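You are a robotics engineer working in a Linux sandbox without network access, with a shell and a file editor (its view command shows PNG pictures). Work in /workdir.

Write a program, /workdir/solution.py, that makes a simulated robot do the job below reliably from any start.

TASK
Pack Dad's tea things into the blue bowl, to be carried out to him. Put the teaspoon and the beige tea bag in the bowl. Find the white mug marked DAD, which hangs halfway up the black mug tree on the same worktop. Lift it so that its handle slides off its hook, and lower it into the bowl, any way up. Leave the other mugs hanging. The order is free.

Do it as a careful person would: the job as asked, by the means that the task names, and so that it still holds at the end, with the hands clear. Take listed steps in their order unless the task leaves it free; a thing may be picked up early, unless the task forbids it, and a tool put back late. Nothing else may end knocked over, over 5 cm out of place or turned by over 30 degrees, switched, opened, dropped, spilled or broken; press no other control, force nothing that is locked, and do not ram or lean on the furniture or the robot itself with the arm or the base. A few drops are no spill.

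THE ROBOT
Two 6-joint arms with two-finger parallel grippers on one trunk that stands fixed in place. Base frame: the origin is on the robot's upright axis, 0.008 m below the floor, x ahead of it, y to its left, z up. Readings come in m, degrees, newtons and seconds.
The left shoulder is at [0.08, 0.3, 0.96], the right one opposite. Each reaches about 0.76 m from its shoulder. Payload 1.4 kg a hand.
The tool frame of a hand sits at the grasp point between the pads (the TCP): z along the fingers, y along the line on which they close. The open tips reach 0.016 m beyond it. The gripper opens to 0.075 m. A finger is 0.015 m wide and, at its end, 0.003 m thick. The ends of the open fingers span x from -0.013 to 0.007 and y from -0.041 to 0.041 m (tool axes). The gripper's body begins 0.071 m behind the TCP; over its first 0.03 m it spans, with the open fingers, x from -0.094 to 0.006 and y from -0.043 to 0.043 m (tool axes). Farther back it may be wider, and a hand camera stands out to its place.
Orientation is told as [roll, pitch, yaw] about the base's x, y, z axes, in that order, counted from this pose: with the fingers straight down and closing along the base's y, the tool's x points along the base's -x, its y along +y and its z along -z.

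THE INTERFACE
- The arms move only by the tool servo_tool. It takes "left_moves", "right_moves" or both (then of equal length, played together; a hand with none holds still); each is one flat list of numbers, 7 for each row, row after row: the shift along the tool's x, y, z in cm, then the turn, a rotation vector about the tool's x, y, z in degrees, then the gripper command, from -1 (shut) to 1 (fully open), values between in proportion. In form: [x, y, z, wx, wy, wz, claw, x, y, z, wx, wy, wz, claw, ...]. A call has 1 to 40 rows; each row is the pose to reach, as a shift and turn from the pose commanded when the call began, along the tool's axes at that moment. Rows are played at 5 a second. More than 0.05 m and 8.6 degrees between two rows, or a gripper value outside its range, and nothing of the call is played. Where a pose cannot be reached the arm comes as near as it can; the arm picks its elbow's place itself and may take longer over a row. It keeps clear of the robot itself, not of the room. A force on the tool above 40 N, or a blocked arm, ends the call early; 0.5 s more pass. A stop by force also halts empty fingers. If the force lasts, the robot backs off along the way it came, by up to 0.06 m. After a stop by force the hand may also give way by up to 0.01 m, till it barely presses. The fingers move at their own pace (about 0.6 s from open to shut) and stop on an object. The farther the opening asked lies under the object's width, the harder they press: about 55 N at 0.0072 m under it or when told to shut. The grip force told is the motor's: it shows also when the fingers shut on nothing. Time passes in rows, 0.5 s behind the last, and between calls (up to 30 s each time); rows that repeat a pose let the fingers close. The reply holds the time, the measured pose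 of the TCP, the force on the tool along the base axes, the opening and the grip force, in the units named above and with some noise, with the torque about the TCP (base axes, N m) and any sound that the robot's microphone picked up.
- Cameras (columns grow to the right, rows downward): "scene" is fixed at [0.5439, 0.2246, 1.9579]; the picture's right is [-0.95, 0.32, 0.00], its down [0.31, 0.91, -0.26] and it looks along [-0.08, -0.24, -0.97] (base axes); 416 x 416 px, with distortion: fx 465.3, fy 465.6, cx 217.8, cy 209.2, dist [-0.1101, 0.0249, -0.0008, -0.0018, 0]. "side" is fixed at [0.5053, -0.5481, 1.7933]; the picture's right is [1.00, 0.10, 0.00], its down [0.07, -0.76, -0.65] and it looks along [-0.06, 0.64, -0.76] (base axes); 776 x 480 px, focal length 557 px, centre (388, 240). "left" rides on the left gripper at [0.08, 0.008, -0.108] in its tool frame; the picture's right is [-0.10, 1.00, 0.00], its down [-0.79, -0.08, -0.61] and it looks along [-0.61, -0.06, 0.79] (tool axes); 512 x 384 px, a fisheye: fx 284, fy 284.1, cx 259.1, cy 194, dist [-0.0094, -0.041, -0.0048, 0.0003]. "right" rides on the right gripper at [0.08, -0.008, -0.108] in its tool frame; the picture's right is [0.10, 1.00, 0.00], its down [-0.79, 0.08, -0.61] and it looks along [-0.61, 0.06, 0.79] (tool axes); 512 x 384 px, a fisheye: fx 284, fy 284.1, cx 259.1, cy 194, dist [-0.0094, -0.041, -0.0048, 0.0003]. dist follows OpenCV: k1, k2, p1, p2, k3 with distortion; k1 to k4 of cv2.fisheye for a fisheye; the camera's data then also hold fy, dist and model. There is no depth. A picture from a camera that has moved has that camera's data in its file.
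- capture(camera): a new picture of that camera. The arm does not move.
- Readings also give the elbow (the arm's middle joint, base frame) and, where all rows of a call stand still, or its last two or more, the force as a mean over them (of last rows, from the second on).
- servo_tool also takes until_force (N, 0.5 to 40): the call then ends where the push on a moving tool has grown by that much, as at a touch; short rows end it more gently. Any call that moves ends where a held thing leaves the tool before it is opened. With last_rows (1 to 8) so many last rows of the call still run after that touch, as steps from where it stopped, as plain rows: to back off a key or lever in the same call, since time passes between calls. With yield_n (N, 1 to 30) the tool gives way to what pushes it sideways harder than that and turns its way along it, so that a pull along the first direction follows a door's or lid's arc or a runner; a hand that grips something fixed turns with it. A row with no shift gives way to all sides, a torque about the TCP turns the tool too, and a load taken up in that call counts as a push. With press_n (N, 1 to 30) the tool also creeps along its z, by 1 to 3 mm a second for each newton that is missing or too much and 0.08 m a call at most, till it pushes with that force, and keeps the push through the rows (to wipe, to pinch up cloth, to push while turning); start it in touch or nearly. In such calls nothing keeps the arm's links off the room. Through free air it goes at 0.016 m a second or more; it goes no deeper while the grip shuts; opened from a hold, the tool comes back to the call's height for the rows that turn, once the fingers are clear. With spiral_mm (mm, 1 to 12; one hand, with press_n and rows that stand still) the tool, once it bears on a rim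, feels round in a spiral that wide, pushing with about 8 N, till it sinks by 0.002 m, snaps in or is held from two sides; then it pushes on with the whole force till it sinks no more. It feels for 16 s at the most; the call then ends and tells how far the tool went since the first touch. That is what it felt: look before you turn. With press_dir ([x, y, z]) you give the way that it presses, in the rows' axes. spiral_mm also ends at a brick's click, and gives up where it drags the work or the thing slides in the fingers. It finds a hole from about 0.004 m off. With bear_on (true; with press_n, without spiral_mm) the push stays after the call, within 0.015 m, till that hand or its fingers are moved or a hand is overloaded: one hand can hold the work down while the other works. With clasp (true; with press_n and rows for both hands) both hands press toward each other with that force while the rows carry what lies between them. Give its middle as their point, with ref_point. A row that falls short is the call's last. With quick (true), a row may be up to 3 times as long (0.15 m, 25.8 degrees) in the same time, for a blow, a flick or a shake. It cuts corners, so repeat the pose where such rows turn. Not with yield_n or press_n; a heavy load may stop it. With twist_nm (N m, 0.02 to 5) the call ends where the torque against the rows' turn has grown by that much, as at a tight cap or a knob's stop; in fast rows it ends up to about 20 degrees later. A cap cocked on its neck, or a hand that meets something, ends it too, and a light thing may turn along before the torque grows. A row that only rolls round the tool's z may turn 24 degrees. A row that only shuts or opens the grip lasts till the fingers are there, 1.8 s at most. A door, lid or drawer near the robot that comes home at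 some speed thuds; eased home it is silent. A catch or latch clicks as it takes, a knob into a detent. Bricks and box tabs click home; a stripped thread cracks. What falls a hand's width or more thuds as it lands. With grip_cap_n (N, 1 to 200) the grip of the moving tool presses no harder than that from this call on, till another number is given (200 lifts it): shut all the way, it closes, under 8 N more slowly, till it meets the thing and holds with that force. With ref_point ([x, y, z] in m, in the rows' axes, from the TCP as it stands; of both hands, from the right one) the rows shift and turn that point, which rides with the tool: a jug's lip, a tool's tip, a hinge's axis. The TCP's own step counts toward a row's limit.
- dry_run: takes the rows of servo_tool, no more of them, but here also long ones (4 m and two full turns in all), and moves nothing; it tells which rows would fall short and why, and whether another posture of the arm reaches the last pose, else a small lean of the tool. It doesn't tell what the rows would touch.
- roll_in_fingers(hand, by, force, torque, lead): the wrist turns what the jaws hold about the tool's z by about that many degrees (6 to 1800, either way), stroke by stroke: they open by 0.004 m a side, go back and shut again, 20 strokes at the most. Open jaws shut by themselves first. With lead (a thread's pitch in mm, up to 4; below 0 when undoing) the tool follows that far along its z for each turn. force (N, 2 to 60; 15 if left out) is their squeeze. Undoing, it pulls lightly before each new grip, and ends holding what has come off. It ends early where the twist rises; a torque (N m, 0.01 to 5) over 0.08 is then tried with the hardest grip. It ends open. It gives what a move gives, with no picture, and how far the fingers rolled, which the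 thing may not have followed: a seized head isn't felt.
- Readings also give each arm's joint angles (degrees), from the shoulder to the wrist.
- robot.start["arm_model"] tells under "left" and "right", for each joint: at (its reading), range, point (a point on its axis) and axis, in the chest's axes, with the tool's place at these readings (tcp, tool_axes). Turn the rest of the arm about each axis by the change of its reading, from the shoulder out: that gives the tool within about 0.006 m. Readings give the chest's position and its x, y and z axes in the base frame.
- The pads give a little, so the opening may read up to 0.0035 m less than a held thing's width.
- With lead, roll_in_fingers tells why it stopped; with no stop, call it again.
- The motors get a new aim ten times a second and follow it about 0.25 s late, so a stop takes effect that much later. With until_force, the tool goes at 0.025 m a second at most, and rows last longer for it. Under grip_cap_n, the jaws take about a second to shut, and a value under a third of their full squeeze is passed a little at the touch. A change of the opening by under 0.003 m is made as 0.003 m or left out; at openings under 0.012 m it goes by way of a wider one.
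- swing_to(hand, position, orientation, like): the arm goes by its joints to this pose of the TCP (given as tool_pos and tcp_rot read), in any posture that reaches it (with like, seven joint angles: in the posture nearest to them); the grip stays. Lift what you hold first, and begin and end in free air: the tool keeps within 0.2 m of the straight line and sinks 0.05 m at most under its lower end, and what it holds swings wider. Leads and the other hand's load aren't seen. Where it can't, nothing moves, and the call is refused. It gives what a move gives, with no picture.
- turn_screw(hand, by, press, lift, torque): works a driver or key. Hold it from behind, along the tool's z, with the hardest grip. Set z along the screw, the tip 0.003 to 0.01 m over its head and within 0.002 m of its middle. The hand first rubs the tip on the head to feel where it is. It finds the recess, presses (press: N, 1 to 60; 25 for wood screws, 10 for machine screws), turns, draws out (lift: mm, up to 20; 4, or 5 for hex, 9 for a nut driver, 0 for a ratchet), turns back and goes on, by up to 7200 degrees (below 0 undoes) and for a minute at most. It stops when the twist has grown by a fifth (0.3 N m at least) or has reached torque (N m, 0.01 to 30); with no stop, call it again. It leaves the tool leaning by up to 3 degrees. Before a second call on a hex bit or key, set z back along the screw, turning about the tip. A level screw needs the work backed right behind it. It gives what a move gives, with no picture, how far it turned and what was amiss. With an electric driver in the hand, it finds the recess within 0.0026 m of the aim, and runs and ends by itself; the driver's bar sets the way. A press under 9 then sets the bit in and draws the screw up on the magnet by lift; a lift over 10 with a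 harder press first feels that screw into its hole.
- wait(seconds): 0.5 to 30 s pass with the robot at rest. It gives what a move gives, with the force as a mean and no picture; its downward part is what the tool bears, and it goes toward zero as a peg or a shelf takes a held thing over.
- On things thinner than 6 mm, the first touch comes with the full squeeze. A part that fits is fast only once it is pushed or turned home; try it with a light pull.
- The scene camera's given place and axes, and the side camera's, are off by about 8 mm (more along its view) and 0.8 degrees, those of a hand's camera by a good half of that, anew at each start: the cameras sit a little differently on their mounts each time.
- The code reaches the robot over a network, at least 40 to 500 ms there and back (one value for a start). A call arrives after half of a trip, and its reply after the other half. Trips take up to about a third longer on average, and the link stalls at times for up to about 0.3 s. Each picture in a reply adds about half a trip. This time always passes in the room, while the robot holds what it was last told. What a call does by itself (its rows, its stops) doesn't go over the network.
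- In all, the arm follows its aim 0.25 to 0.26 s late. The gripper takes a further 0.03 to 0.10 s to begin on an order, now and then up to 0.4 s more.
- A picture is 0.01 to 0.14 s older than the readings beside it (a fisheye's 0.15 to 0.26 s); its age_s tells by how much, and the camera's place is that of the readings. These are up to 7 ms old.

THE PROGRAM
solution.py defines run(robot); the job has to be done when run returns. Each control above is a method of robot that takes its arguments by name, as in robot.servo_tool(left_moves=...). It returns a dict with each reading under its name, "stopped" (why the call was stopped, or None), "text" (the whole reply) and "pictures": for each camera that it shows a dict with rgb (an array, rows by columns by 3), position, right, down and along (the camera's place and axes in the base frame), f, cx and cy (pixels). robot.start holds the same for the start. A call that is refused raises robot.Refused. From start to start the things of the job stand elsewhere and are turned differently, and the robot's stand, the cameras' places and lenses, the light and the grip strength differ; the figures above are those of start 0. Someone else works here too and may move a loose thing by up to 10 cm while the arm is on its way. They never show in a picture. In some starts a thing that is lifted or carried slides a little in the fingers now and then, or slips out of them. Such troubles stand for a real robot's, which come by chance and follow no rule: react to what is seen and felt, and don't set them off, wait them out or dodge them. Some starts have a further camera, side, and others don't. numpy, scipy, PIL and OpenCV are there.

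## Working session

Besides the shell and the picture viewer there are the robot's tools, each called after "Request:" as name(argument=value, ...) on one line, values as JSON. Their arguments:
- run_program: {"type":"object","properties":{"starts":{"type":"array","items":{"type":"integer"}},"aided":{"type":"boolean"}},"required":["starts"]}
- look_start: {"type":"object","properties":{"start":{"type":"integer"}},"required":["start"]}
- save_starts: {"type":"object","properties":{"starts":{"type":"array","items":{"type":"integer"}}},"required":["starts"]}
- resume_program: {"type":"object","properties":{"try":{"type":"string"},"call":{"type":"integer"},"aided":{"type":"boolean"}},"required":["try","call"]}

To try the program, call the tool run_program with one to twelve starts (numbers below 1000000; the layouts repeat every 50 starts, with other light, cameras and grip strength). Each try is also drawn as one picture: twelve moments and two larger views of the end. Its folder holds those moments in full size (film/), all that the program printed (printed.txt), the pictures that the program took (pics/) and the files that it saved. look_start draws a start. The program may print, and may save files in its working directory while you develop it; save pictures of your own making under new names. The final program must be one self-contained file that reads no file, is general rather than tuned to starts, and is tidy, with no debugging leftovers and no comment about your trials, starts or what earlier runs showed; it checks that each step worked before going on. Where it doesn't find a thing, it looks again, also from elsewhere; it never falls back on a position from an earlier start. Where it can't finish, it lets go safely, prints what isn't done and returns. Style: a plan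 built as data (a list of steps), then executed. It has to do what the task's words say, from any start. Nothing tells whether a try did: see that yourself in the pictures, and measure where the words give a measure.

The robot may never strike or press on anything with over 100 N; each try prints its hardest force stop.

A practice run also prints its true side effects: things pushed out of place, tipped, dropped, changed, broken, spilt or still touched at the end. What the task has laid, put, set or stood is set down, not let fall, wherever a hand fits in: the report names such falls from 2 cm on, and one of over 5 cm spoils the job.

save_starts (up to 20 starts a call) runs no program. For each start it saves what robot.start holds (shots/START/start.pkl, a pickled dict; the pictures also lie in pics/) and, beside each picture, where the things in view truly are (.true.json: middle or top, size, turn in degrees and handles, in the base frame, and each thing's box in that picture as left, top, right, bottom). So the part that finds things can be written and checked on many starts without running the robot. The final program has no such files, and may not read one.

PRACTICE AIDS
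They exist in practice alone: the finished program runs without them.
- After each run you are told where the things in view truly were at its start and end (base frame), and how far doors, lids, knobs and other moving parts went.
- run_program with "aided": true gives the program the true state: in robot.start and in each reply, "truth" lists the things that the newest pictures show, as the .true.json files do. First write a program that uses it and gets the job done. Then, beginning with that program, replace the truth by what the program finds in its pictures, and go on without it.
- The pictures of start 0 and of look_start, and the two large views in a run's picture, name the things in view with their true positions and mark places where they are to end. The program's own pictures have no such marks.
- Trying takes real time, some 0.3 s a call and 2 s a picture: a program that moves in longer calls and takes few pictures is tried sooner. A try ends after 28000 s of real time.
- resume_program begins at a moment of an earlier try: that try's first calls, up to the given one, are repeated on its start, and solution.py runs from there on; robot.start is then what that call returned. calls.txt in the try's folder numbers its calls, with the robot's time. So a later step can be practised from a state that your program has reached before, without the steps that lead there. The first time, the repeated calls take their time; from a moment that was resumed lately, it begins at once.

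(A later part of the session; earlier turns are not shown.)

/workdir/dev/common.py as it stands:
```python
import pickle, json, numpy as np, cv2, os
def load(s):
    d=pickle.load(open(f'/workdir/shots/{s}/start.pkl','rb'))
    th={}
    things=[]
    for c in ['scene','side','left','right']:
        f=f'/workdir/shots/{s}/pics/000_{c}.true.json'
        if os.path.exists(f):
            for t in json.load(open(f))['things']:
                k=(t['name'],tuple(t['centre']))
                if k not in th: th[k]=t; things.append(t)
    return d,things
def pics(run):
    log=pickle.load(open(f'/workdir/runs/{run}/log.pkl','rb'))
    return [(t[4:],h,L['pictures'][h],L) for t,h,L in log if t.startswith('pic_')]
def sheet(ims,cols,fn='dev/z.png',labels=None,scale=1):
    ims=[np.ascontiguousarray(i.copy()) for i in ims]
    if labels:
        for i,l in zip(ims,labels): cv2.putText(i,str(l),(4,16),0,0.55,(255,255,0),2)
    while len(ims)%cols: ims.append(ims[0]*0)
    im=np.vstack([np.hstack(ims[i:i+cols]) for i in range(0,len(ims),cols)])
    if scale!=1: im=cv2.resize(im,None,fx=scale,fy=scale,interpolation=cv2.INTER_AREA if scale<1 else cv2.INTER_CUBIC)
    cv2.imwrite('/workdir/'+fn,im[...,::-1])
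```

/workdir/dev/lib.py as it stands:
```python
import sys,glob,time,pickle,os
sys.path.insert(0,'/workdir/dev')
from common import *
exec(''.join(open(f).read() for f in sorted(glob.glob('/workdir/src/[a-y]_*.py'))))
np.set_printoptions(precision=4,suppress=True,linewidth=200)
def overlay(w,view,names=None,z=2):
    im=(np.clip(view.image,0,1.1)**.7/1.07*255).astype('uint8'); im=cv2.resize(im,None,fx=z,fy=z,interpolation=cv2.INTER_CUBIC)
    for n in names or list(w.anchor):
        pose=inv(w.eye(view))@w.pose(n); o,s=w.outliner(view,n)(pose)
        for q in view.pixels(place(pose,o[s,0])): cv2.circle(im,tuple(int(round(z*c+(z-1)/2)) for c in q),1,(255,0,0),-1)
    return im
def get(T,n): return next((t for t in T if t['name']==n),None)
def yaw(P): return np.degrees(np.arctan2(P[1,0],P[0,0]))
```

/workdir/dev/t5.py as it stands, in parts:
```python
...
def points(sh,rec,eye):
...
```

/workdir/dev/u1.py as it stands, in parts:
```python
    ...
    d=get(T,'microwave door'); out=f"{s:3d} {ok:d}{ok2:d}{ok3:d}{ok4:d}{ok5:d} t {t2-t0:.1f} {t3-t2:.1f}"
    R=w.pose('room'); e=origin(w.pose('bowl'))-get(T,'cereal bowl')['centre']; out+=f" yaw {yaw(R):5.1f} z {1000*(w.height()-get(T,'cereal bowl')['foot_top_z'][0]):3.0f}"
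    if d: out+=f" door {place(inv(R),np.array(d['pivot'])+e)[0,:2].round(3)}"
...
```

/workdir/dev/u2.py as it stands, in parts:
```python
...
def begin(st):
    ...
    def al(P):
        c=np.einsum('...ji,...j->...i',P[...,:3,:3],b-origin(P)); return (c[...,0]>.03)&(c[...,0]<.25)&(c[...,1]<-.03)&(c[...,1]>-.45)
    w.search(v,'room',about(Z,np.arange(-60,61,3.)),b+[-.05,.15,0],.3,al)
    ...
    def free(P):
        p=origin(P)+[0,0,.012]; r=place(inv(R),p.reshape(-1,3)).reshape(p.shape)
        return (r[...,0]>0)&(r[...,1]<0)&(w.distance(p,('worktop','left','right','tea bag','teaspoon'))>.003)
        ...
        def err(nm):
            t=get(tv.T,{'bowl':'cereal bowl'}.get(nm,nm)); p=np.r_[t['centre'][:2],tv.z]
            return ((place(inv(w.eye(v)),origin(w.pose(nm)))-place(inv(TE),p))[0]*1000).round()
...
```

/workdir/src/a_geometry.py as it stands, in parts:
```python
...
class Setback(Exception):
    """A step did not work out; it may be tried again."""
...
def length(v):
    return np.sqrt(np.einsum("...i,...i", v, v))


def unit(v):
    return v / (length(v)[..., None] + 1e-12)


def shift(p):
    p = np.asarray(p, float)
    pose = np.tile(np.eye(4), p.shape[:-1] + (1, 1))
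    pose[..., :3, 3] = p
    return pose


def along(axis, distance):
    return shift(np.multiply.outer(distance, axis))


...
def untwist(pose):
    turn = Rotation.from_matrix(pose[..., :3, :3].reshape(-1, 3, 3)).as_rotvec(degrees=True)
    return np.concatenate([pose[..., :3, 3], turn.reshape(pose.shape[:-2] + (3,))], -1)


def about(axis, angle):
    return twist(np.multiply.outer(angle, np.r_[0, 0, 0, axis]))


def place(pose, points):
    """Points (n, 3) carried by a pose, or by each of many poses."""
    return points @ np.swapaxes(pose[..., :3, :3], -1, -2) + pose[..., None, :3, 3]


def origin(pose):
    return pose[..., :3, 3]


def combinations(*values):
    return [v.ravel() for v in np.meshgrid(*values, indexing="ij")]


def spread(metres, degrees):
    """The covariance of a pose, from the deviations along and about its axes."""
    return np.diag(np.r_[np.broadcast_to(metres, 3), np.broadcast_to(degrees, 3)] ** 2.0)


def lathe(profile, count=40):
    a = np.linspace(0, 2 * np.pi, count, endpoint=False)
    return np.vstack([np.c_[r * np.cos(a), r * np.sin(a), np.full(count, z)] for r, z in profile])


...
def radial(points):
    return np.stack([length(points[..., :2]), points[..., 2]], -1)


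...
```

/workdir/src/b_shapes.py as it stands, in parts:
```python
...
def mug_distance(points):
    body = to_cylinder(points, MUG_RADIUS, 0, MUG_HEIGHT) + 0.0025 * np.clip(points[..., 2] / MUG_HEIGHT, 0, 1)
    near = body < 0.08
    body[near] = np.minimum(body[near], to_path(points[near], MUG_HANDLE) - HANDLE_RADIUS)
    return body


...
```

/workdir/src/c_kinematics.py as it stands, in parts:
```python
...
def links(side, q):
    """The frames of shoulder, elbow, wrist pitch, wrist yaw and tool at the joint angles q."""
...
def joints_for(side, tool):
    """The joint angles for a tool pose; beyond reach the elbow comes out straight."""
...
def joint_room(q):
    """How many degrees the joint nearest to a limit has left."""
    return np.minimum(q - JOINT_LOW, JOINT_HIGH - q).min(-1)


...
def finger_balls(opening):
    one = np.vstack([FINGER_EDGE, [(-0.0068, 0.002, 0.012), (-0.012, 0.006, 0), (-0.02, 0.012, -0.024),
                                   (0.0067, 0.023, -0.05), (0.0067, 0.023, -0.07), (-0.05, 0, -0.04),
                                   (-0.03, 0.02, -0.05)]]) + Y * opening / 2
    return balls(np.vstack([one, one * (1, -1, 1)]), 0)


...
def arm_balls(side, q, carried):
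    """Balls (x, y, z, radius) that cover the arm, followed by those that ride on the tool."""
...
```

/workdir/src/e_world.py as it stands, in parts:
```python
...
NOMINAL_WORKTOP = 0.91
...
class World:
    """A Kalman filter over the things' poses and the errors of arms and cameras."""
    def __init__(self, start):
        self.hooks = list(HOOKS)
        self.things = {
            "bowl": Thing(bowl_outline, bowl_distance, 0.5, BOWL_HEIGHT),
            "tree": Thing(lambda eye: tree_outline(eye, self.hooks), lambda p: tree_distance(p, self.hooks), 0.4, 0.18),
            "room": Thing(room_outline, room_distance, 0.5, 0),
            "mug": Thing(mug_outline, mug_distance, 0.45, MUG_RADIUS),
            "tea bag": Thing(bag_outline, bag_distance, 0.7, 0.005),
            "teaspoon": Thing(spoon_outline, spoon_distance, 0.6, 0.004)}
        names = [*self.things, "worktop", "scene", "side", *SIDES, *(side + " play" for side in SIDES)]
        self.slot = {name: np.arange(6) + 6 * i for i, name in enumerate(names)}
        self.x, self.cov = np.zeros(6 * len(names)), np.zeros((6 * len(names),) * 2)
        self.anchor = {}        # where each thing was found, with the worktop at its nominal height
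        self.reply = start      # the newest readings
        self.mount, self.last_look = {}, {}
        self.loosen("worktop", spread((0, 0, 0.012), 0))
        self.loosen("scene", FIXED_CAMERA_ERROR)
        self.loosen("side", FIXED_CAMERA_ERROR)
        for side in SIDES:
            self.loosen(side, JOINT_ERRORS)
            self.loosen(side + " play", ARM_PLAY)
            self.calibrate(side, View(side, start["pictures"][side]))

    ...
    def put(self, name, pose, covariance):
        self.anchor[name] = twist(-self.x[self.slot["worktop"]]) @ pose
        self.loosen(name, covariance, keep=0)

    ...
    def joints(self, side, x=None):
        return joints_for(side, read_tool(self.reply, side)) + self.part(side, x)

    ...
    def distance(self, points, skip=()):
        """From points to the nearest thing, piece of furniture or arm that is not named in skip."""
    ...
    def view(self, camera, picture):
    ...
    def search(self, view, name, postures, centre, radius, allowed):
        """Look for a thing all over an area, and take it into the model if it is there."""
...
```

View /workdir/dev/z.png

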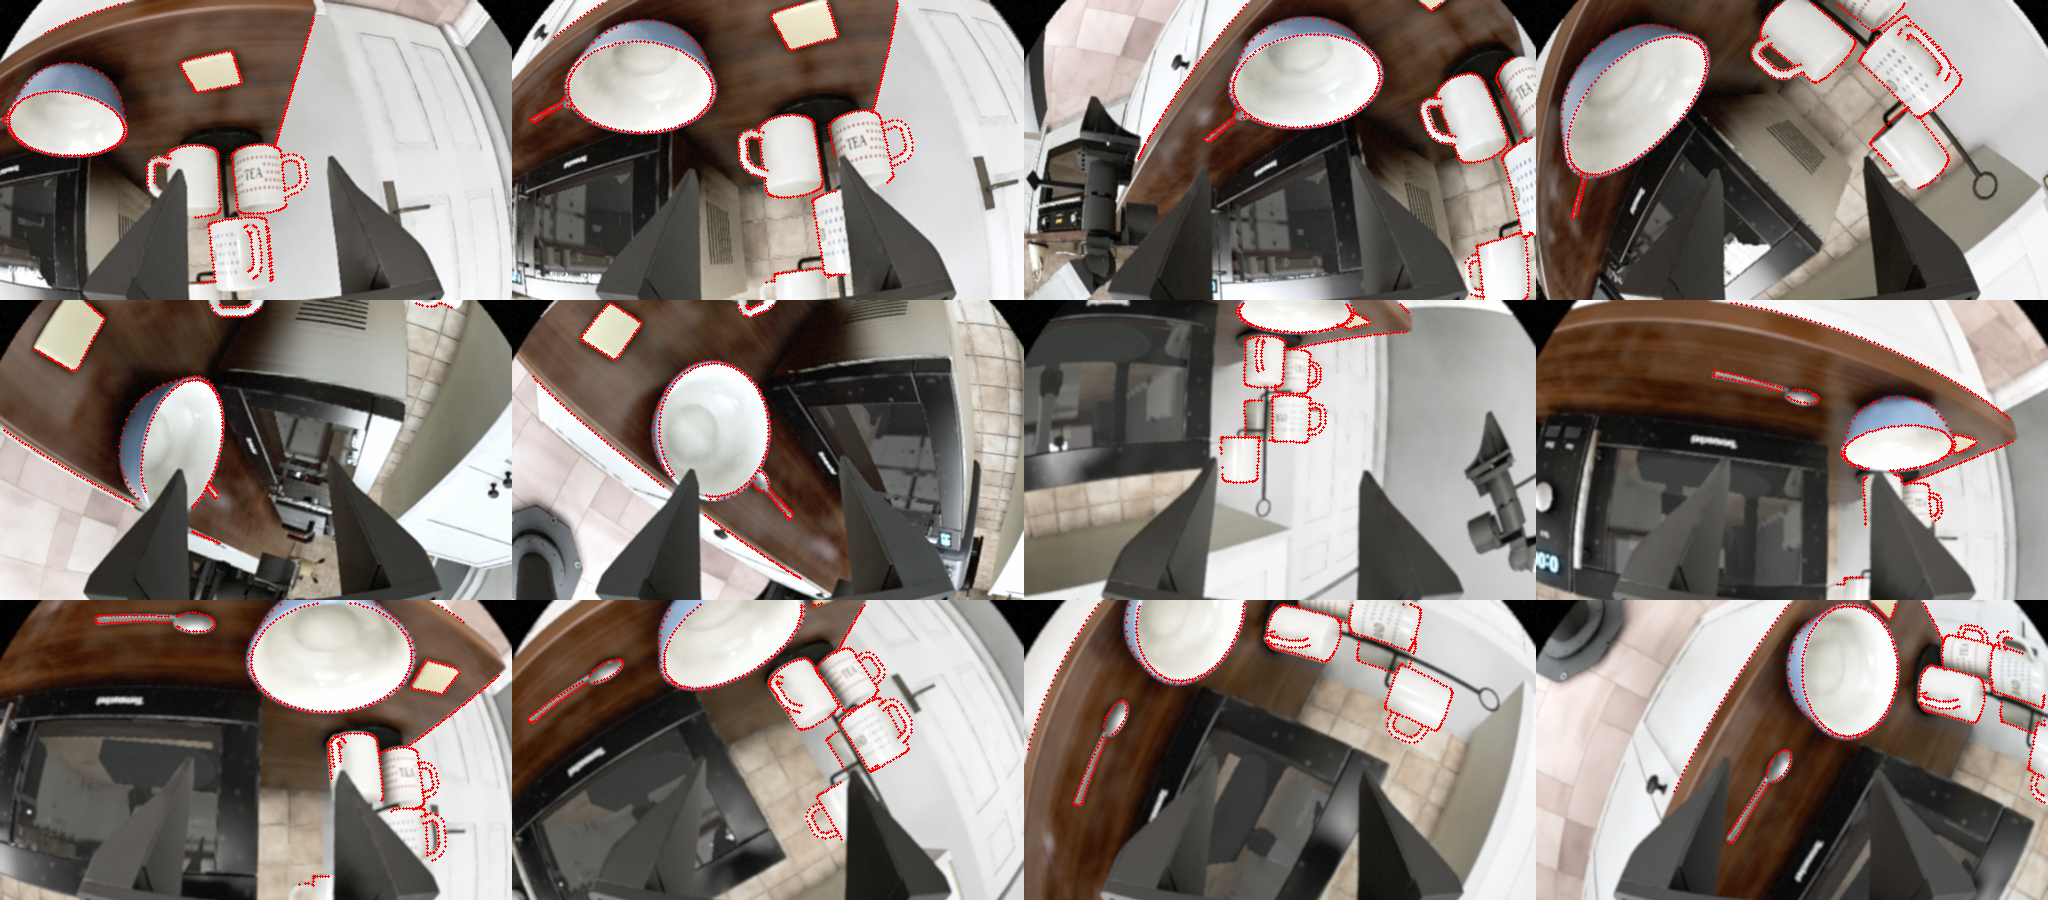

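```bash
cd /workdir/src; cat > f_planning.py <<'EOF'
# ---------------------------------------------------------------------------------- planning

# Tool poses for a grip: where it closes, where the approach begins, and where the thing is free.
Grip = namedtuple("Grip", "side at hover way_out opening")

SKIN = {
    "tea bag": BAG,
    "teaspoon": np.vstack([SPOON_HEAD[::3], [(0.044, 0, 0), (0.055, 0, 0.002)],
                           np.linspace((-0.064, 0, 0), (0.024, 0, 0.003), 23)]),
    "mug": np.vstack([lathe([(MUG_RADIUS, 0), (0.0393, 0.046), (0.038, 0.09)], 12), MUG_HANDLE + X * HANDLE_RADIUS])}
MIDDLE = {"tea bag": 0.003 * Z, "teaspoon": 0.003 * Z, "mug": MUG_MIDDLE}
OPEN_TO_TAKE = {"tea bag": FULL_OPENING, "teaspoon": 0.032, "mug": 0.04}
OPEN_TO_LEAVE = {"tea bag": 0.063, "teaspoon": 0.022, "mug": 0.035}
FINGERTIP = np.array([0.001, 0, 0.014])
HOOK_LIFT = 0.108
BOWL_INSIDE = np.array([(0, 0.009), (0.032, 0.009), (0.045, 0.013), (0.053, 0.018), (0.062, 0.031),
                        (0.067, 0.046), (0.071, BOWL_HEIGHT)])


def short_of(wanted, value, scale):
    return (np.maximum(wanted - value, 0) / scale) ** 2


def reach_cost(side, tools):
    room = joint_room(joints_for(side, tools))
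    return np.where(room > 0, short_of(12, room, 10), np.inf)


def clearance(world, side, q, carried, skip=()):
    centres, radii = arm_balls(side, q, carried)
    return (world.distance(centres, (side, *skip)) - radii).min(-1)


def crowding(world, side, tools, opening, skip=()):
    """The cost of tool poses for how near they come to anything; the fingers may touch what is in skip."""
    fingers = world.distance(place(tools, finger_balls(opening)[:, :3]), (side, *skip)).min(-1)
    rest = clearance(world, side, joints_for(side, tools), HAND_BALLS)
    cost = short_of(0.012, fingers, 0.007) + short_of(0.02, rest, 0.01)
    return np.where((fingers > 0.001) & (rest > 0.003), cost, np.inf)


def cheapest(costs, further_cost, count=1, batch=60, limit=3000):
    """The indices and totals of the cheapest entries, once further_cost(indices) is added."""
    order = np.argsort(costs)[:min(limit, np.isfinite(costs).sum())]
    totals = np.full(len(costs), np.inf)
    for first in range(0, len(order), batch):
        if (totals < costs[order[first]]).sum() >= count:
            break
        chosen = order[first:first + batch]
        totals[chosen] = costs[chosen] + further_cost(chosen)
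    best = np.argsort(totals)[:min(count, np.isfinite(totals).sum())]
    return best, totals[best]


def pinches(world, name):
    """Grips from above on a flat thing, the fingertips on the worktop: poses, ways in and out, costs."""
    tilts = np.arange(-50, 51, 5.0)
    if name == "tea bag":
        x, face, skew, lean, tilt = combinations((-0.012, 0, 0.012), (0, 90, 180, 270), (-12, 0, 12), (-3, 0, 3), tilts)
        costs = (x / 0.015) ** 2 + (skew / 10) ** 2 + (lean / 2.5) ** 2
    else:
        x, face, skew, lean, tilt = combinations((-0.05, -0.03, -0.01, 0.01), (0, 180), (-40, -20, 0, 20, 40),
                                                 np.arange(-24, 25, 6.0), tilts)
        costs = ((x - 0.01) / 0.035) ** 2 + (skew / 20) ** 2 + (lean / 10) ** 2
    pose = world.pose(name)
    flat = shift(origin(pose)) @ about(Z, np.degrees(np.arctan2(pose[1, 0], pose[0, 0])))
    slide = along(X, x) @ about(Z, face) if name == "teaspoon" else about(Z, face) @ along(X, x)
    tools = flat @ slide @ about(Z, skew) @ about(X, lean) @ about(Y, -tilt) @ FINGERS_DOWN @ shift(-FINGERTIP)
    lowest = place(tools, finger_balls(OPEN_TO_TAKE[name])[:, :3])[..., 2].min(-1)
    tools = along(Z, pose[2, 3] - lowest) @ tools
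    hover = shift(0.025 * (Z - tools[:, :3, 2])) @ tools
    return tools, hover, hover[:, None], costs + (tilt / 45) ** 2


def handle_grips(world):
    """Grips on the handle of the hanging mug, with the way up and off the hook."""
    dip, skew = combinations(np.arange(-10, 41, 5.0), (-10, 0, 10))
    pose = world.pose("mug")
    tools = (pose @ shift((0.0715, 0, 0.042)) @ about(Z, 180 + skew) @ about(Y, dip - 90) @ FINGERS_DOWN
             @ shift((0.008, 0, 0.008)))
    outward = unit(pose[:3, 0] * (1, 1, 0))
    way = [0.008 * outward + 0.025 * Z, 0.012 * outward + HOOK_LIFT * Z, 0.09 * outward + HOOK_LIFT * Z]
    return tools, tools @ along(Z, -0.06), shift(way) @ tools[:, None], (skew / 6) ** 2 + (dip / 50) ** 2


def placings(name):
    """Poses for a thing in the bowl, before they are brought down onto it."""
    if name == "tea bag":
        turn, pitch, roll, x, y = combinations(np.arange(0, 360, 15), np.arange(-30, 31, 10), np.arange(-30, 31, 10), 0, 0)
    elif name == "teaspoon":
        turn, pitch, roll, x, y = combinations(np.arange(0, 360, 15), (5, 12, 19, 26, 33), np.arange(-45, 46, 15),
                                               (-0.04, -0.03, -0.02, -0.01), (-0.02, 0, 0.02))
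    else:
        turn, pitch, roll, x, y = combinations(np.arange(0, 360, 15), np.arange(-100, 1, 10), 0,
                                               np.arange(-0.02, 0.021, 0.005), (-0.01, 0, 0.01))
    return about(Z, turn) @ shift(np.c_[x, y, 0 * x]) @ about(Y, pitch) @ about(X, roll) @ shift(-MIDDLE[name])


def depth_in_bowl(points):
    """How far each point, in the bowl's axes, lies under its inner surface."""
    return np.interp(length(points[..., :2]), *BOWL_INSIDE.T) - points[..., 2]


def choose_placing(world, side, name, hold):
    """The tool pose that leaves a thing, held at the pose hold, lowest in the bowl, and its cost."""
    bowl = shift(origin(world.pose("bowl")))
    poses = placings(name)
    poses = poses[np.isfinite(reach_cost(side, bowl @ along(Z, 0.04) @ poses @ inv(hold)))]
    fingers = place(inv(hold), finger_balls(OPEN_TO_LEAVE[name])[:, :3])
    rest = depth_in_bowl(place(poses, SKIN[name])).max(-1)
    raised = np.maximum(rest, depth_in_bowl(place(poses, fingers)).max(-1) + 0.002)
    poses = along(Z, raised) @ poses
    off_centre, height = radial(place(poses, MIDDLE[name][None])[:, 0]).T
    tools = bowl @ poses @ inv(hold)
    above = along(Z, 0.065) @ tools
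    costs = (height + raised - rest) / 0.01 + short_of(off_centre, 0.035, 0.008)
    costs += reach_cost(side, tools) + reach_cost(side, above)
    if name == "teaspoon":
        costs += short_of(0.04, length(place(poses, SKIN[name]) - 0.055 * Z).min(-1), 0.009)
    if name == "mug" and "teaspoon" in world.packed:
        spoon = place(world.packed["teaspoon"], SKIN["teaspoon"])
        costs += short_of(0, mug_distance(place(inv(poses), spoon)).min(-1), 0.008)

    def further(i):
        return sum(crowding(world, side, t[i], OPEN_TO_LEAVE[name], ("bowl", name)) for t in (tools, above))

    best, totals = cheapest(costs, further, limit=600)
    return (tools[best[0]], totals[0]) if len(best) else (None, np.inf)


def choose_grip(world, name, sides):
    """The grip, with either hand, that is the safest to take and to set down in the bowl."""
    tools, hover, way_out, costs = handle_grips(world) if name == "mug" else pinches(world, name)
    opening = OPEN_TO_TAKE[name]
    best, lowest = None, np.inf
    for side in sides:
        def further(i):
            return (crowding(world, side, tools[i], opening, (name, "worktop"))
                    + crowding(world, side, hover[i], opening, (name, "worktop")))

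        reach = reach_cost(side, tools) + reach_cost(side, hover) + reach_cost(side, way_out).max(1)
        tried = []
        for i, cost in zip(*cheapest(costs + reach, further, count=120)):
            if len(tried) < 8 and all(length(untwist(inv(t) @ tools[i])[3:]) > 12 for t in tried):
                tried.append(tools[i])
                cost += choose_placing(world, side, name, inv(tools[i]) @ world.pose(name))[1]
                if cost < lowest:
                    best, lowest = Grip(side, tools[i], hover[i], way_out[i], opening), cost
    return best, lowest


def choose_viewpoint(world, side, target, facing, avoid, margin):
    """A tool pose from which the hand's camera sees the target, if it can from the way it is facing."""
    bearing = np.degrees(np.arctan2(*(target - SHOULDER * (1, SIDES[side], 1))[1::-1]))
    swing, tilt, roll, away = combinations(np.arange(-60, 61, 15), np.arange(20, 101, 10), (-45, 0, 45),
                                           (0.2, 0.25, 0.3, 0.37, 0.45, 0.55))
    spot = origin(world.mount[side]) + np.outer(away, unit(np.array([-0.33, 0, 0.94])))
    tools = shift(target) @ about(Z, bearing + swing) @ about(Y, -tilt) @ FINGERS_DOWN @ about(Z, roll) @ shift(-spot)
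    eyes = origin(tools @ world.mount[side])
    costs = (reach_cost(side, tools) + (away / 0.25) ** 2 + (roll / 60) ** 2 + (swing / 70) ** 2
             + 5 * (1 - unit(eyes - target) @ facing))
    for eye in avoid:
        costs += short_of(0.15, length(eyes - eye), 0.05)

    def further(i):
        carried = np.vstack([HAND_BALLS, finger_balls(FULL_OPENING)])
        room = clearance(world, side, joints_for(side, tools[i]), carried)
        sight = world.distance(np.linspace(target, eyes[i], 30)[4:], (side, "worktop")).min(0)
        return np.where(room > margin, short_of(0.015, sight, 0.008), np.inf)

    best, totals = cheapest(costs, further)
    return (tools[best[0]], totals[0]) if len(best) else (None, np.inf)


def choose_route(world, side, goal, carried, load=None):
    """Joint angles along a smooth, clear way to the goal; a load is kept over the worktop."""
    start, end = world.joints(side), joints_for(side, goal)
    skip = (load,) if load else ()
    ends = clearance(world, side, np.array([start, end]), carried, skip)

    def route(bends, count):
        s = np.linspace(0, 1, count)[:, None]
        return start + s * (end - start) + np.sin(np.pi * s * (1, 2, 3)) @ bends

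    def judge(q):
        tcp = origin(links(side, q)[-1])
        gone = np.c_[np.zeros(len(q)), np.cumsum(length(np.diff(tcp, axis=1)) + length(np.diff(q, axis=1)) / 1500, 1)]
        wanted = np.minimum(0.035, np.minimum(ends[0] + 0.3 * gone, ends[1] + 0.3 * (gone[:, -1:] - gone)))
        room = clearance(world, side, q, carried, skip)
        cost = short_of(wanted, room, 0.006) + short_of(min(0, joint_room(start)), joint_room(q), 2)
        if load:
            spot = place(inv(world.pose("room")), tcp)
            cost += short_of(0.04, np.minimum(spot[..., 0], -spot[..., 1]), 0.04)
        return 4 * gone[:, -1] + cost.mean(1), room.min(1)

    rng = np.random.default_rng(0)
    bends = np.zeros((3, 6))
    size = np.clip(length(end - start) / 4, 4, 25)
    for scale in size * np.geomspace(1, 0.1, 14):
        trials = bends + scale * rng.normal(size=(40, 3, 6)) * [[1], [0.4], [0.2]] * np.linspace(0, 1, 40)[:, None, None]
        bends = trials[np.argmin(judge(route(trials, 20))[0])]
    q = route(bends, 100)
    if judge(q[None])[1][0] < min(0.008, ends.min() - 0.003):
        raise Setback("found no clear way for the arm")
    return q


EOF
cd /workdir; sed -i 's/        self.reply = start      # the newest readings/        self.packed = {}        # the things in the bowl, in its axes\n&/' src/e_world.py
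cat >> dev/lib.py <<'EOF'
def truth_world(s):
    st,T=load(s); w=World(st); v=w.view('scene',st['pictures']['scene']); anyw=lambda P:np.ones(P.shape[:-2],bool)
    w.search(v,'bowl',[np.eye(4)],np.array([.55,0]),.4,anyw); b=origin(w.pose('bowl'))
    def al(P):
        c=np.einsum('...ji,...j->...i',P[...,:3,:3],b-origin(P)); return (c[...,0]>.03)&(c[...,0]<.25)&(c[...,1]<-.03)&(c[...,1]>-.45)
    w.search(v,'room',about(Z,np.arange(-60,61,3.)),b+[-.05,.15,0],.3,al)
    tb=get(T,'cereal bowl'); z=tb['foot_top_z'][0]; R=shift(np.r_[(tb['centre']-b)[:2],z-b[2]])@w.pose('room'); w.x[:]=0; w.x[w.slot['worktop'][2]]=z-NOMINAL_WORKTOP; tiny=spread(1e-3,.1)
    w.put('room',R,tiny)
    for n,k in(('bowl','cereal bowl'),('tea bag',)*2,('teaspoon',)*2):
        t=get(T,k); w.put(n,shift([*t['centre'][:2],z])@about(Z,t['yaw']*(n!='bowl')),tiny)
    m=[t for t in T if t['name']=='mug' and abs(t['centre'][2]-z-.191)<.01 and abs(t['yaw'])>100][0]
    M=shift(m['centre'])@about(Z,m['yaw'])@shift((-.0185,0,-.046)); w.put('mug',M,tiny); w.put('tree',M@inv(HOOKS[0]),tiny); w.hooks.pop(0)
    return w
def desc(side,T):
    z=T[:3,2]; return f"{side[0].upper()} tilt {np.degrees(np.arccos(-z[2])):3.0f} lean {np.degrees(np.arcsin(T[2,1])):3.0f} q {joints_for(side,T).round().astype(int).tolist()}"
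EOF
cat > dev/u3.py <<'EOF'
from lib import *
name=sys.argv[1]
for s in [int(a) for a in sys.argv[2:]]:
    w=truth_world(s); t0=time.time()
    if name!='tea bag': del w.anchor['tea bag']
    if name=='mug': del w.anchor['teaspoon']
    g,c=choose_grip(w,name,list(SIDES)); r=place(inv(w.pose('room')),origin(w.pose(name)))[0,:2].round(3)
    if g is None: print(s,'NONE',r,round((yaw(w.pose(name))-yaw(w.pose('room')))%360)); continue
    hold=inv(g.at)@w.pose(name); p,pc=choose_placing(w,g.side,name,hold); P=inv(w.pose('bowl'))@p@hold
    fc=w.distance(place(g.at,finger_balls(g.opening)[:,:3]),(g.side,name,'worktop')).min(); hc=clearance(w,g.side,joints_for(g.side,g.at),HAND_BALLS)
    print(f'{s:2d} {time.time()-t0:.1f}s {c-pc:.1f}+{pc:.1f}',desc(g.side,g.at),f'clr {fc*1000:.0f} {hc*1000:.0f} | put tilt {np.degrees(np.arccos(-p[2,2])):.0f} pitch {np.degrees(np.arcsin(P[2,0])):.0f} roll {np.degrees(np.arcsin(P[2,1])):.0f} mid',(radial(place(P,MIDDLE[name][None]))[0]*1000).round(),flush=True)
EOF
cd dev; (python3 u3.py "tea bag" $(seq 0 49) > /tmp/a.txt; python3 u3.py mug 0 3 8 13 16 38 41 43 48 49 >/tmp/c.txt) & python3 u3.py teaspoon $(seq 0 49) > /tmp/b.txt; wait; cat /tmp/a.txt /tmp/b.txt /tmp/c.txt
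```

```text
 0 0.3s 1.3+1.7 L tilt  45 lean   0 q [-12, 28, 76, 32, 10, 10] clr 21 15 | put tilt 35 pitch -0 roll 10 mid [ 0. 17.]
 1 0.5s 1.2+1.7 L tilt  50 lean   0 q [2, 43, 50, 58, 43, 52] clr 38 25 | put tilt 40 pitch 10 roll -0 mid [ 0. 17.]
 2 0.4s 1.7+1.7 R tilt  40 lean   0 q [35, 56, 26, 58, 5, 6] clr 8 23 | put tilt 30 pitch 10 roll -0 mid [ 0. 17.]
 3 0.4s 1.0+3.0 L tilt  45 lean   0 q [-7, 30, 74, 31, 9, 9] clr 38 42 | put tilt 45 pitch -0 roll -0 mid [ 0. 19.]
 4 0.4s 0.4+3.7 L tilt  30 lean   0 q [-25, 49, 34, 67, -5, -8] clr 20 35 | put tilt 50 pitch 0 roll 20 mid [ 0. 28.]
 5 0.2s 1.0+1.7 L tilt  45 lean   0 q [-5, 45, 47, 54, 32, 38] clr 38 30 | put tilt 35 pitch -0 roll -10 mid [ 0. 17.]
 6 0.1s 1.5+1.7 L tilt  45 lean   0 q [-1, 39, 61, 35, 2, 2] clr 32 15 | put tilt 35 pitch -0 roll 10 mid [ 0. 17.]
 7 0.1s 2.1+3.7 L tilt  45 lean   0 q [-27, 39, 60, 38, -15, -16] clr 7 20 | put tilt 45 pitch -0 roll -0 mid [ 0. 25.]
 8 0.2s 0.3+2.5 L tilt  25 lean   0 q [-11, 38, 52, 68, 11, 25] clr 38 67 | put tilt 45 pitch 20 roll 0 mid [ 0. 21.]
 9 0.4s 2.5+1.7 R tilt  50 lean   0 q [40, 62, 22, 47, -13, -11] clr 38 12 | put tilt 40 pitch -10 roll 0 mid [ 0. 17.]
10 0.2s 0.6+1.7 L tilt  35 lean   0 q [-5, 32, 66, 48, 9, 14] clr 27 32 | put tilt 35 pitch 0 roll 0 mid [ 0. 15.]
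11 0.2s 0.3+2.4 L tilt  25 lean   0 q [-11, 41, 48, 69, -11, -26] clr 28 47 | put tilt 45 pitch -0 roll -20 mid [ 0. 21.]
12 0.2s 0.3+1.7 L tilt  25 lean   0 q [-9, 41, 47, 67, 1, 2] clr 33 31 | put tilt 35 pitch 0 roll -10 mid [ 0. 17.]
13 0.2s 1.0+3.0 L tilt  45 lean   0 q [-15, 30, 73, 32, 4, 4] clr 38 30 | put tilt 45 pitch -0 roll -0 mid [ 0. 19.]
14 1.0s 1.1+1.7 L tilt  45 lean   0 q [13, 44, 48, 76, 44, 73] clr 38 49 | put tilt 35 pitch 0 roll 10 mid [ 0. 17.]
15 0.3s 0.2+2.1 L tilt  20 lean   0 q [-16, 42, 45, 76, -10, -30] clr 30 49 | put tilt 40 pitch -0 roll 20 mid [ 0. 21.]
16 0.3s 0.4+1.8 L tilt  30 lean   0 q [-11, 47, 36, 74, 20, 40] clr 38 29 | put tilt 40 pitch 10 roll -0 mid [ 0. 17.]
17 0.3s 0.1+1.7 L tilt  15 lean   0 q [-3, 24, 70, 71, 5, 21] clr 22 36 | put tilt 25 pitch -0 roll -10 mid [ 0. 17.]
18 0.1s 4.9+1.8 L tilt  45 lean   0 q [-26, 52, 38, 49, -20, -22] clr 7 15 | put tilt 35 pitch 0 roll -10 mid [ 0. 17.]
19 0.3s 0.6+1.7 L tilt  35 lean   0 q [-5, 39, 53, 53, -4, -6] clr 28 29 | put tilt 35 pitch -0 roll 0 mid [ 0. 15.]
20 0.3s 0.4+1.8 L tilt  30 lean   0 q [-20, 42, 46, 65, -13, -23] clr 22 40 | put tilt 40 pitch 0 roll -10 mid [ 0. 17.]
21 0.3s 1.2+1.7 L tilt  35 lean   0 q [-1, 41, 51, 57, -18, -27] clr 9 14 | put tilt 35 pitch 0 roll 0 mid [ 0. 15.]
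22 0.4s 0.3+4.4 L tilt  25 lean   0 q [-9, 43, 43, 70, 7, 15] clr 37 50 | put tilt 55 pitch -0 roll 30 mid [ 0. 33.]
23 0.7s 0.8+2.0 R tilt  40 lean   0 q [43, 54, 31, 58, 17, 22] clr 16 32 | put tilt 40 pitch 0 roll -0 mid [ 0. 15.]
24 0.4s 0.6+2.7 L tilt  35 lean   0 q [-13, 27, 73, 48, 16, 24] clr 38 63 | put tilt 45 pitch 10 roll -0 mid [ 0. 20.]
25 0.2s 0.8+3.9 L tilt  40 lean   0 q [-23, 49, 39, 65, -30, -44] clr 13 27 | put tilt 50 pitch 0 roll -10 mid [ 0. 27.]
26 0.2s 0.6+1.8 L tilt  30 lean   0 q [-9, 41, 50, 60, 7, 12] clr 9 32 | put tilt 40 pitch 10 roll 0 mid [ 0. 17.]
27 0.1s 2.0+5.4 L tilt  50 lean   0 q [-5, 58, 26, 56, 32, 31] clr 38 23 | put tilt 50 pitch -0 roll -0 mid [ 0. 33.]
28 0.4s 1.2+1.7 L tilt  50 lean   0 q [2, 45, 46, 65, 45, 58] clr 38 30 | put tilt 40 pitch 10 roll 0 mid [ 0. 17.]
29 0.3s 0.6+2.7 L tilt  35 lean   0 q [-11, 49, 37, 59, 1, 1] clr 23 40 | put tilt 45 pitch 0 roll -10 mid [ 0. 20.]
30 0.3s 0.4+1.7 L tilt  30 lean   0 q [4, 45, 43, 73, 23, 47] clr 38 30 | put tilt 30 pitch 0 roll -0 mid [ 0. 15.]
31 0.3s 1.0+2.0 L tilt  40 lean   0 q [-11, 47, 42, 51, -5, -6] clr 12 24 | put tilt 40 pitch -0 roll 0 mid [ 0. 15.]
32 0.3s 0.2+2.5 L tilt  20 lean   0 q [-14, 42, 48, 75, -13, -40] clr 38 67 | put tilt 40 pitch -20 roll 0 mid [ 0. 21.]
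33 0.2s 0.3+1.7 L tilt  25 lean   0 q [-7, 41, 46, 68, -5, -10] clr 23 43 | put tilt 35 pitch 0 roll -10 mid [ 0. 17.]
34 0.3s 0.3+1.7 L tilt  25 lean   0 q [7, 46, 42, 68, 7, 16] clr 38 29 | put tilt 25 pitch 0 roll -0 mid [ 0. 15.]
35 0.3s 0.8+2.0 L tilt  40 lean   0 q [3, 44, 47, 58, 26, 35] clr 38 33 | put tilt 40 pitch -0 roll -0 mid [ 0. 15.]
36 0.3s 0.1+2.1 L tilt  15 lean   0 q [-9, 32, 61, 73, -4, -16] clr 38 45 | put tilt 35 pitch 0 roll -20 mid [ 0. 21.]
37 0.4s 0.8+2.0 R tilt  40 lean   0 q [44, 55, 30, 56, -6, -8] clr 38 53 | put tilt 40 pitch 0 roll 0 mid [ 0. 15.]
38 0.5s 0.4+1.8 L tilt  30 lean   0 q [-34, 14, 87, 59, -23, -46] clr 38 52 | put tilt 40 pitch -0 roll 10 mid [ 0. 17.]
39 0.3s 0.9+1.7 L tilt  40 lean   0 q [0, 21, 85, 34, -1, -1] clr 10 25 | put tilt 30 pitch -10 roll 0 mid [ 0. 17.]
40 0.1s 2.7+3.0 L tilt  45 lean   0 q [-13, 56, 28, 52, -12, -12] clr 20 15 | put tilt 45 pitch 0 roll -0 mid [ 0. 19.]
41 0.3s 0.6+2.7 L tilt  35 lean   0 q [-9, 25, 75, 45, -3, -5] clr 38 57 | put tilt 45 pitch -10 roll 0 mid [ 0. 20.]
42 0.3s 0.6+2.7 L tilt  35 lean   0 q [-19, 51, 33, 65, -17, -27] clr 11 24 | put tilt 45 pitch 10 roll -0 mid [ 0. 20.]
43 0.4s 0.3+2.8 L tilt  25 lean   0 q [-26, 38, 52, 68, 11, 25] clr 29 29 | put tilt 45 pitch 0 roll 20 mid [ 0. 21.]
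44 0.2s 0.3+4.4 L tilt  25 lean   0 q [-13, 43, 46, 67, 7, 15] clr 38 48 | put tilt 55 pitch 0 roll 30 mid [ 0. 33.]
45 0.3s 0.3+1.8 L tilt  25 lean   0 q [-3, 40, 47, 70, 11, 23] clr 38 56 | put tilt 35 pitch 0 roll 10 mid [ 0. 17.]
46 0.3s 0.2+2.0 L tilt  20 lean   0 q [-12, 34, 58, 76, 16, 52] clr 38 43 | put tilt 30 pitch -0 roll 10 mid [ 0. 17.]
47 0.2s 1.6+1.7 L tilt  45 lean   0 q [-5, 40, 55, 39, -4, -4] clr 15 15 | put tilt 35 pitch -0 roll 10 mid [ 0. 17.]
48 0.3s 0.6+1.7 L tilt  35 lean   0 q [-7, 29, 71, 48, 15, 22] clr 38 53 | put tilt 35 pitch -0 roll 0 mid [ 0. 15.]
49 0.1s 1.7+1.7 L tilt  45 lean   0 q [-8, 36, 65, 35, 6, 6] clr 37 17 | put tilt 35 pitch 10 roll 0 mid [ 0. 17.]
 0 1.4s 0.2+5.3 R tilt  20 lean   0 q [14, 35, 55, 70, 3, 10] clr 38 35 | put tilt 55 pitch -33 roll -13 mid [36. 42.]
 1 1.5s 1.7+5.3 R tilt  16 lean  12 q [22, 34, 56, 78, 10, 91] clr 41 56 | put tilt 50 pitch -33 roll -13 mid [36. 42.]
 2 0.4s 1.5+5.2 R tilt  13 lean  12 q [-1, 37, 54, 76, 2, 76] clr 38 41 | put tilt 46 pitch -33 roll -13 mid [36. 42.]
 3 0.3s 0.9+5.9 R tilt  21 lean  -6 q [13, 44, 42, 74, -5, -31] clr 38 19 | put tilt 34 pitch -26 roll -27 mid [28. 40.]
 4 0.5s 0.2+5.7 R tilt  20 lean   0 q [3, 35, 56, 69, -2, -5] clr 38 56 | put tilt 28 pitch -26 roll 27 mid [28. 40.]
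 5 1.5s 0.2+5.3 R tilt  20 lean   0 q [23, 39, 49, 75, 11, 31] clr 38 27 | put tilt 55 pitch -33 roll 13 mid [36. 42.]
 6 0.9s 1.6+5.4 L tilt  50 lean   0 q [-42, 55, 35, 40, -1, -1] clr 38 46 | put tilt 42 pitch -26 roll 39 mid [28. 40.]
 7 1.3s 1.2+7.0 R tilt  40 lean   6 q [14, 35, 63, 47, 22, 37] clr 22 20 | put tilt 59 pitch -19 roll -0 mid [22. 43.]
 8 0.6s 0.6+5.6 R tilt  30 lean   0 q [9, 45, 40, 77, -25, -52] clr 38 43 | put tilt 56 pitch -26 roll -0 mid [28. 40.]
 9 0.6s 0.4+5.6 R tilt  30 lean   0 q [9, 40, 52, 68, 22, 45] clr 38 20 | put tilt 56 pitch -26 roll 0 mid [28. 40.]
10 0.5s 6.8+8.5 R tilt  50 lean   6 q [23, 43, 55, 37, 26, 31] clr 3 4 | put tilt 64 pitch -19 roll 14 mid [22. 43.]
11 0.5s 0.4+5.6 R tilt  30 lean   0 q [10, 49, 34, 67, 6, 11] clr 38 55 | put tilt 56 pitch -26 roll 0 mid [28. 40.]
12 0.9s 0.2+5.3 R tilt  20 lean   0 q [13, 37, 53, 73, -10, -29] clr 38 67 | put tilt 55 pitch -33 roll -13 mid [36. 42.]
13 0.9s 0.2+5.3 R tilt  20 lean   0 q [13, 32, 61, 71, 11, 34] clr 38 69 | put tilt 55 pitch -33 roll -13 mid [36. 42.]
14 0.8s 0.4+5.6 L tilt  30 lean   0 q [-30, 50, 36, 65, 2, 4] clr 35 32 | put tilt 56 pitch -26 roll 0 mid [28. 40.]
15 0.3s 2.4+5.4 R tilt  16 lean  12 q [3, 38, 52, 80, 11, 98] clr 38 46 | put tilt 48 pitch -26 roll 39 mid [28. 40.]
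16 0.4s 0.3+5.9 R tilt  25 lean   0 q [8, 28, 67, 62, -9, -19] clr 38 23 | put tilt 27 pitch -26 roll 27 mid [28. 40.]
17 0.6s 5.3+7.0 L tilt  43 lean  18 q [-29, 51, 36, 53, 16, 45] clr 6 13 | put tilt 59 pitch -19 roll 14 mid [22. 43.]
18 0.6s 2.2+5.2 R tilt  16 lean -12 q [16, 40, 54, 73, 8, -99] clr 23 12 | put tilt 34 pitch -33 roll 13 mid [36. 42.]
19 1.4s 0.8+7.1 R tilt  40 lean   0 q [31, 52, 33, 63, 24, 32] clr 22 18 | put tilt 59 pitch -19 roll 0 mid [22. 43.]
20 0.5s 0.6+5.4 R tilt  21 lean   6 q [2, 36, 61, 74, -19, 100] clr 38 33 | put tilt 35 pitch -33 roll -25 mid [36. 42.]
21 0.8s 6.6+5.4 L tilt  48 lean  18 q [-32, 61, 22, 49, -3, 22] clr 19 19 | put tilt 65 pitch -26 roll 13 mid [28. 40.]
22 0.3s 8.0+9.1 R tilt  50 lean  24 q [27, 55, 28, 61, 38, 73] clr 16 19 | put tilt 64 pitch -26 roll 13 mid [22. 44.]
23 0.6s 3.3+5.3 R tilt  45 lean   6 q [12, 36, 65, 34, -3, 6] clr 10 11 | put tilt 32 pitch -33 roll 13 mid [36. 42.]
24 0.9s 2.8+5.4 R tilt  45 lean   6 q [23, 48, 43, 52, 29, 41] clr 19 17 | put tilt 43 pitch -33 roll 25 mid [36. 42.]
25 0.4s 0.8+5.4 R tilt  12 lean   6 q [-5, 35, 61, 76, -9, 102] clr 38 55 | put tilt 40 pitch -26 roll 39 mid [28. 40.]
26 1.1s 0.3+5.9 R tilt  25 lean   0 q [34, 44, 42, 72, 12, 28] clr 28 35 | put tilt 53 pitch -26 roll -13 mid [28. 40.]
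27 0.5s 2.3+6.1 R tilt  28 lean -12 q [25, 50, 38, 74, 22, -103] clr 38 19 | put tilt 50 pitch -33 roll 36 mid [36. 45.]
28 0.8s 2.4+7.0 R tilt  41 lean  12 q [25, 53, 31, 55, 7, 26] clr 10 18 | put tilt 60 pitch -19 roll 0 mid [22. 43.]
29 0.8s 1.7+5.8 L tilt  50 lean   6 q [-39, 60, 25, 45, -1, 7] clr 20 16 | put tilt 38 pitch -26 roll -39 mid [28. 40.]
30 0.9s 2.3+5.2 L tilt  45 lean   0 q [-36, 54, 34, 48, 9, 9] clr 38 25 | put tilt 28 pitch -33 roll 13 mid [36. 42.]
31 0.7s 0.9+5.6 R tilt  31 lean  -6 q [6, 41, 47, 76, -27, -70] clr 38 53 | put tilt 56 pitch -26 roll 0 mid [28. 40.]
32 0.8s 2.6+5.4 R tilt  32 lean  12 q [17, 38, 57, 53, 2, 26] clr 6 22 | put tilt 56 pitch -26 roll 13 mid [28. 40.]
33 0.7s 2.5+5.4 L tilt  50 lean  -6 q [-45, 61, 21, 54, -26, -32] clr 38 51 | put tilt 38 pitch -26 roll 39 mid [28. 40.]
34 0.8s 1.6+5.4 L tilt  50 lean   0 q [-40, 53, 39, 42, -23, -21] clr 38 24 | put tilt 42 pitch -26 roll 39 mid [28. 40.]
35 0.7s 1.2+5.5 L tilt  50 lean   0 q [-42, 60, 24, 46, -7, -6] clr 38 46 | put tilt 33 pitch -26 roll 27 mid [28. 40.]
36 0.4s 3.9+5.2 R tilt  46 lean -12 q [9, 34, 65, 43, -29, -49] clr 20 17 | put tilt 36 pitch -33 roll -13 mid [36. 42.]
37 0.4s 0.4+5.9 R tilt  25 lean   0 q [5, 41, 49, 70, -15, -35] clr 38 18 | put tilt 27 pitch -26 roll -27 mid [28. 40.]
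38 0.6s 6.6+5.5 R tilt  46 lean -12 q [10, 56, 27, 59, -28, -48] clr 38 40 | put tilt 35 pitch -26 roll 0 mid [28. 40.]
39 1.0s 0.3+8.5 R tilt  20 lean   0 q [23, 43, 44, 76, -11, -33] clr 38 69 | put tilt 42 pitch -26 roll 39 mid [22. 46.]
40 0.7s 1.2+7.0 R tilt  40 lean  -6 q [8, 40, 53, 50, -18, -31] clr 38 22 | put tilt 59 pitch -19 roll 0 mid [22. 43.]
41 0.6s 2.6+5.9 L tilt  50 lean  -6 q [-43, 55, 32, 50, -30, -36] clr 38 52 | put tilt 38 pitch -26 roll -13 mid [28. 40.]
42 0.8s 1.5+5.4 R tilt  13 lean -12 q [20, 39, 53, 76, 3, -97] clr 38 20 | put tilt 38 pitch -26 roll -39 mid [28. 40.]
43 0.7s 2.4+7.2 R tilt  46 lean -12 q [9, 51, 37, 47, -13, -29] clr 38 53 | put tilt 64 pitch -19 roll -14 mid [22. 43.]
44 0.6s 0.5+5.2 R tilt  16 lean   6 q [-2, 31, 63, 75, 11, 67] clr 38 35 | put tilt 49 pitch -33 roll 13 mid [36. 42.]
45 0.7s 1.2+5.7 L tilt  50 lean   0 q [-46, 54, 34, 47, -24, -22] clr 38 48 | put tilt 33 pitch -26 roll -27 mid [28. 40.]
46 1.0s 0.9+5.9 R tilt  31 lean  -6 q [16, 34, 58, 77, -29, -80] clr 38 52 | put tilt 32 pitch -26 roll -27 mid [28. 40.]
47 0.8s 1.6+6.6 R tilt  23 lean -12 q [16, 38, 50, 75, -16, -75] clr 38 70 | put tilt 39 pitch -26 roll -27 mid [28. 41.]
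48 0.7s 0.4+5.9 R tilt  30 lean   0 q [7, 42, 47, 75, -26, -56] clr 38 52 | put tilt 27 pitch -26 roll -27 mid [28. 40.]
49 1.3s 0.3+5.5 R tilt  25 lean   0 q [22, 41, 48, 72, 16, 39] clr 38 35 | put tilt 51 pitch -26 roll -0 mid [28. 40.]
 0 0.2s 0.1+6.4 L tilt  75 lean   0 q [-7, 15, 78, 12, 8, 2] clr 64 48 | put tilt 65 pitch 10 roll -0 mid [10. 64.]
 3 0.1s 0.0+6.6 L tilt  90 lean   0 q [-12, 37, 63, -10, 9, 0] clr 65 64 | put tilt 70 pitch 20 roll -0 mid [11. 66.]
 8 0.1s 0.0+6.6 L tilt  90 lean   0 q [-7, 38, 60, -7, 10, 0] clr 65 64 | put tilt 70 pitch 20 roll 0 mid [11. 66.]
13 0.2s 0.1+6.4 L tilt  75 lean   0 q [-18, 30, 58, 16, 0, 0] clr 64 48 | put tilt 65 pitch 10 roll -0 mid [10. 64.]
16 0.1s 0.1+6.4 L tilt  75 lean   0 q [-19, 23, 68, 14, 0, 0] clr 64 48 | put tilt 65 pitch 10 roll -0 mid [10. 64.]
38 0.2s 0.0+6.6 R tilt  90 lean   0 q [49, 32, 68, -10, 15, 0] clr 65 64 | put tilt 70 pitch 20 roll -0 mid [ 5. 66.]
41 0.1s 0.0+6.6 L tilt  85 lean   0 q [-10, 39, 54, 3, 4, 0] clr 64 28 | put tilt 75 pitch 10 roll -0 mid [14. 66.]
43 0.2s 0.1+6.4 L tilt  75 lean   0 q [-34, 21, 67, 34, -60, -28] clr 64 48 | put tilt 65 pitch 10 roll 0 mid [10. 64.]
48 0.2s 0.1+6.4 L tilt  75 lean   0 q [-14, 22, 71, 12, 1, 0] clr 64 48 | put tilt 65 pitch 10 roll -0 mid [10. 64.]
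49 0.1s 0.1+6.4 L tilt  75 lean   0 q [-6, 23, 69, 13, 13, 3] clr 64 48 | put tilt 65 pitch 10 roll -0 mid [10. 64.]
```

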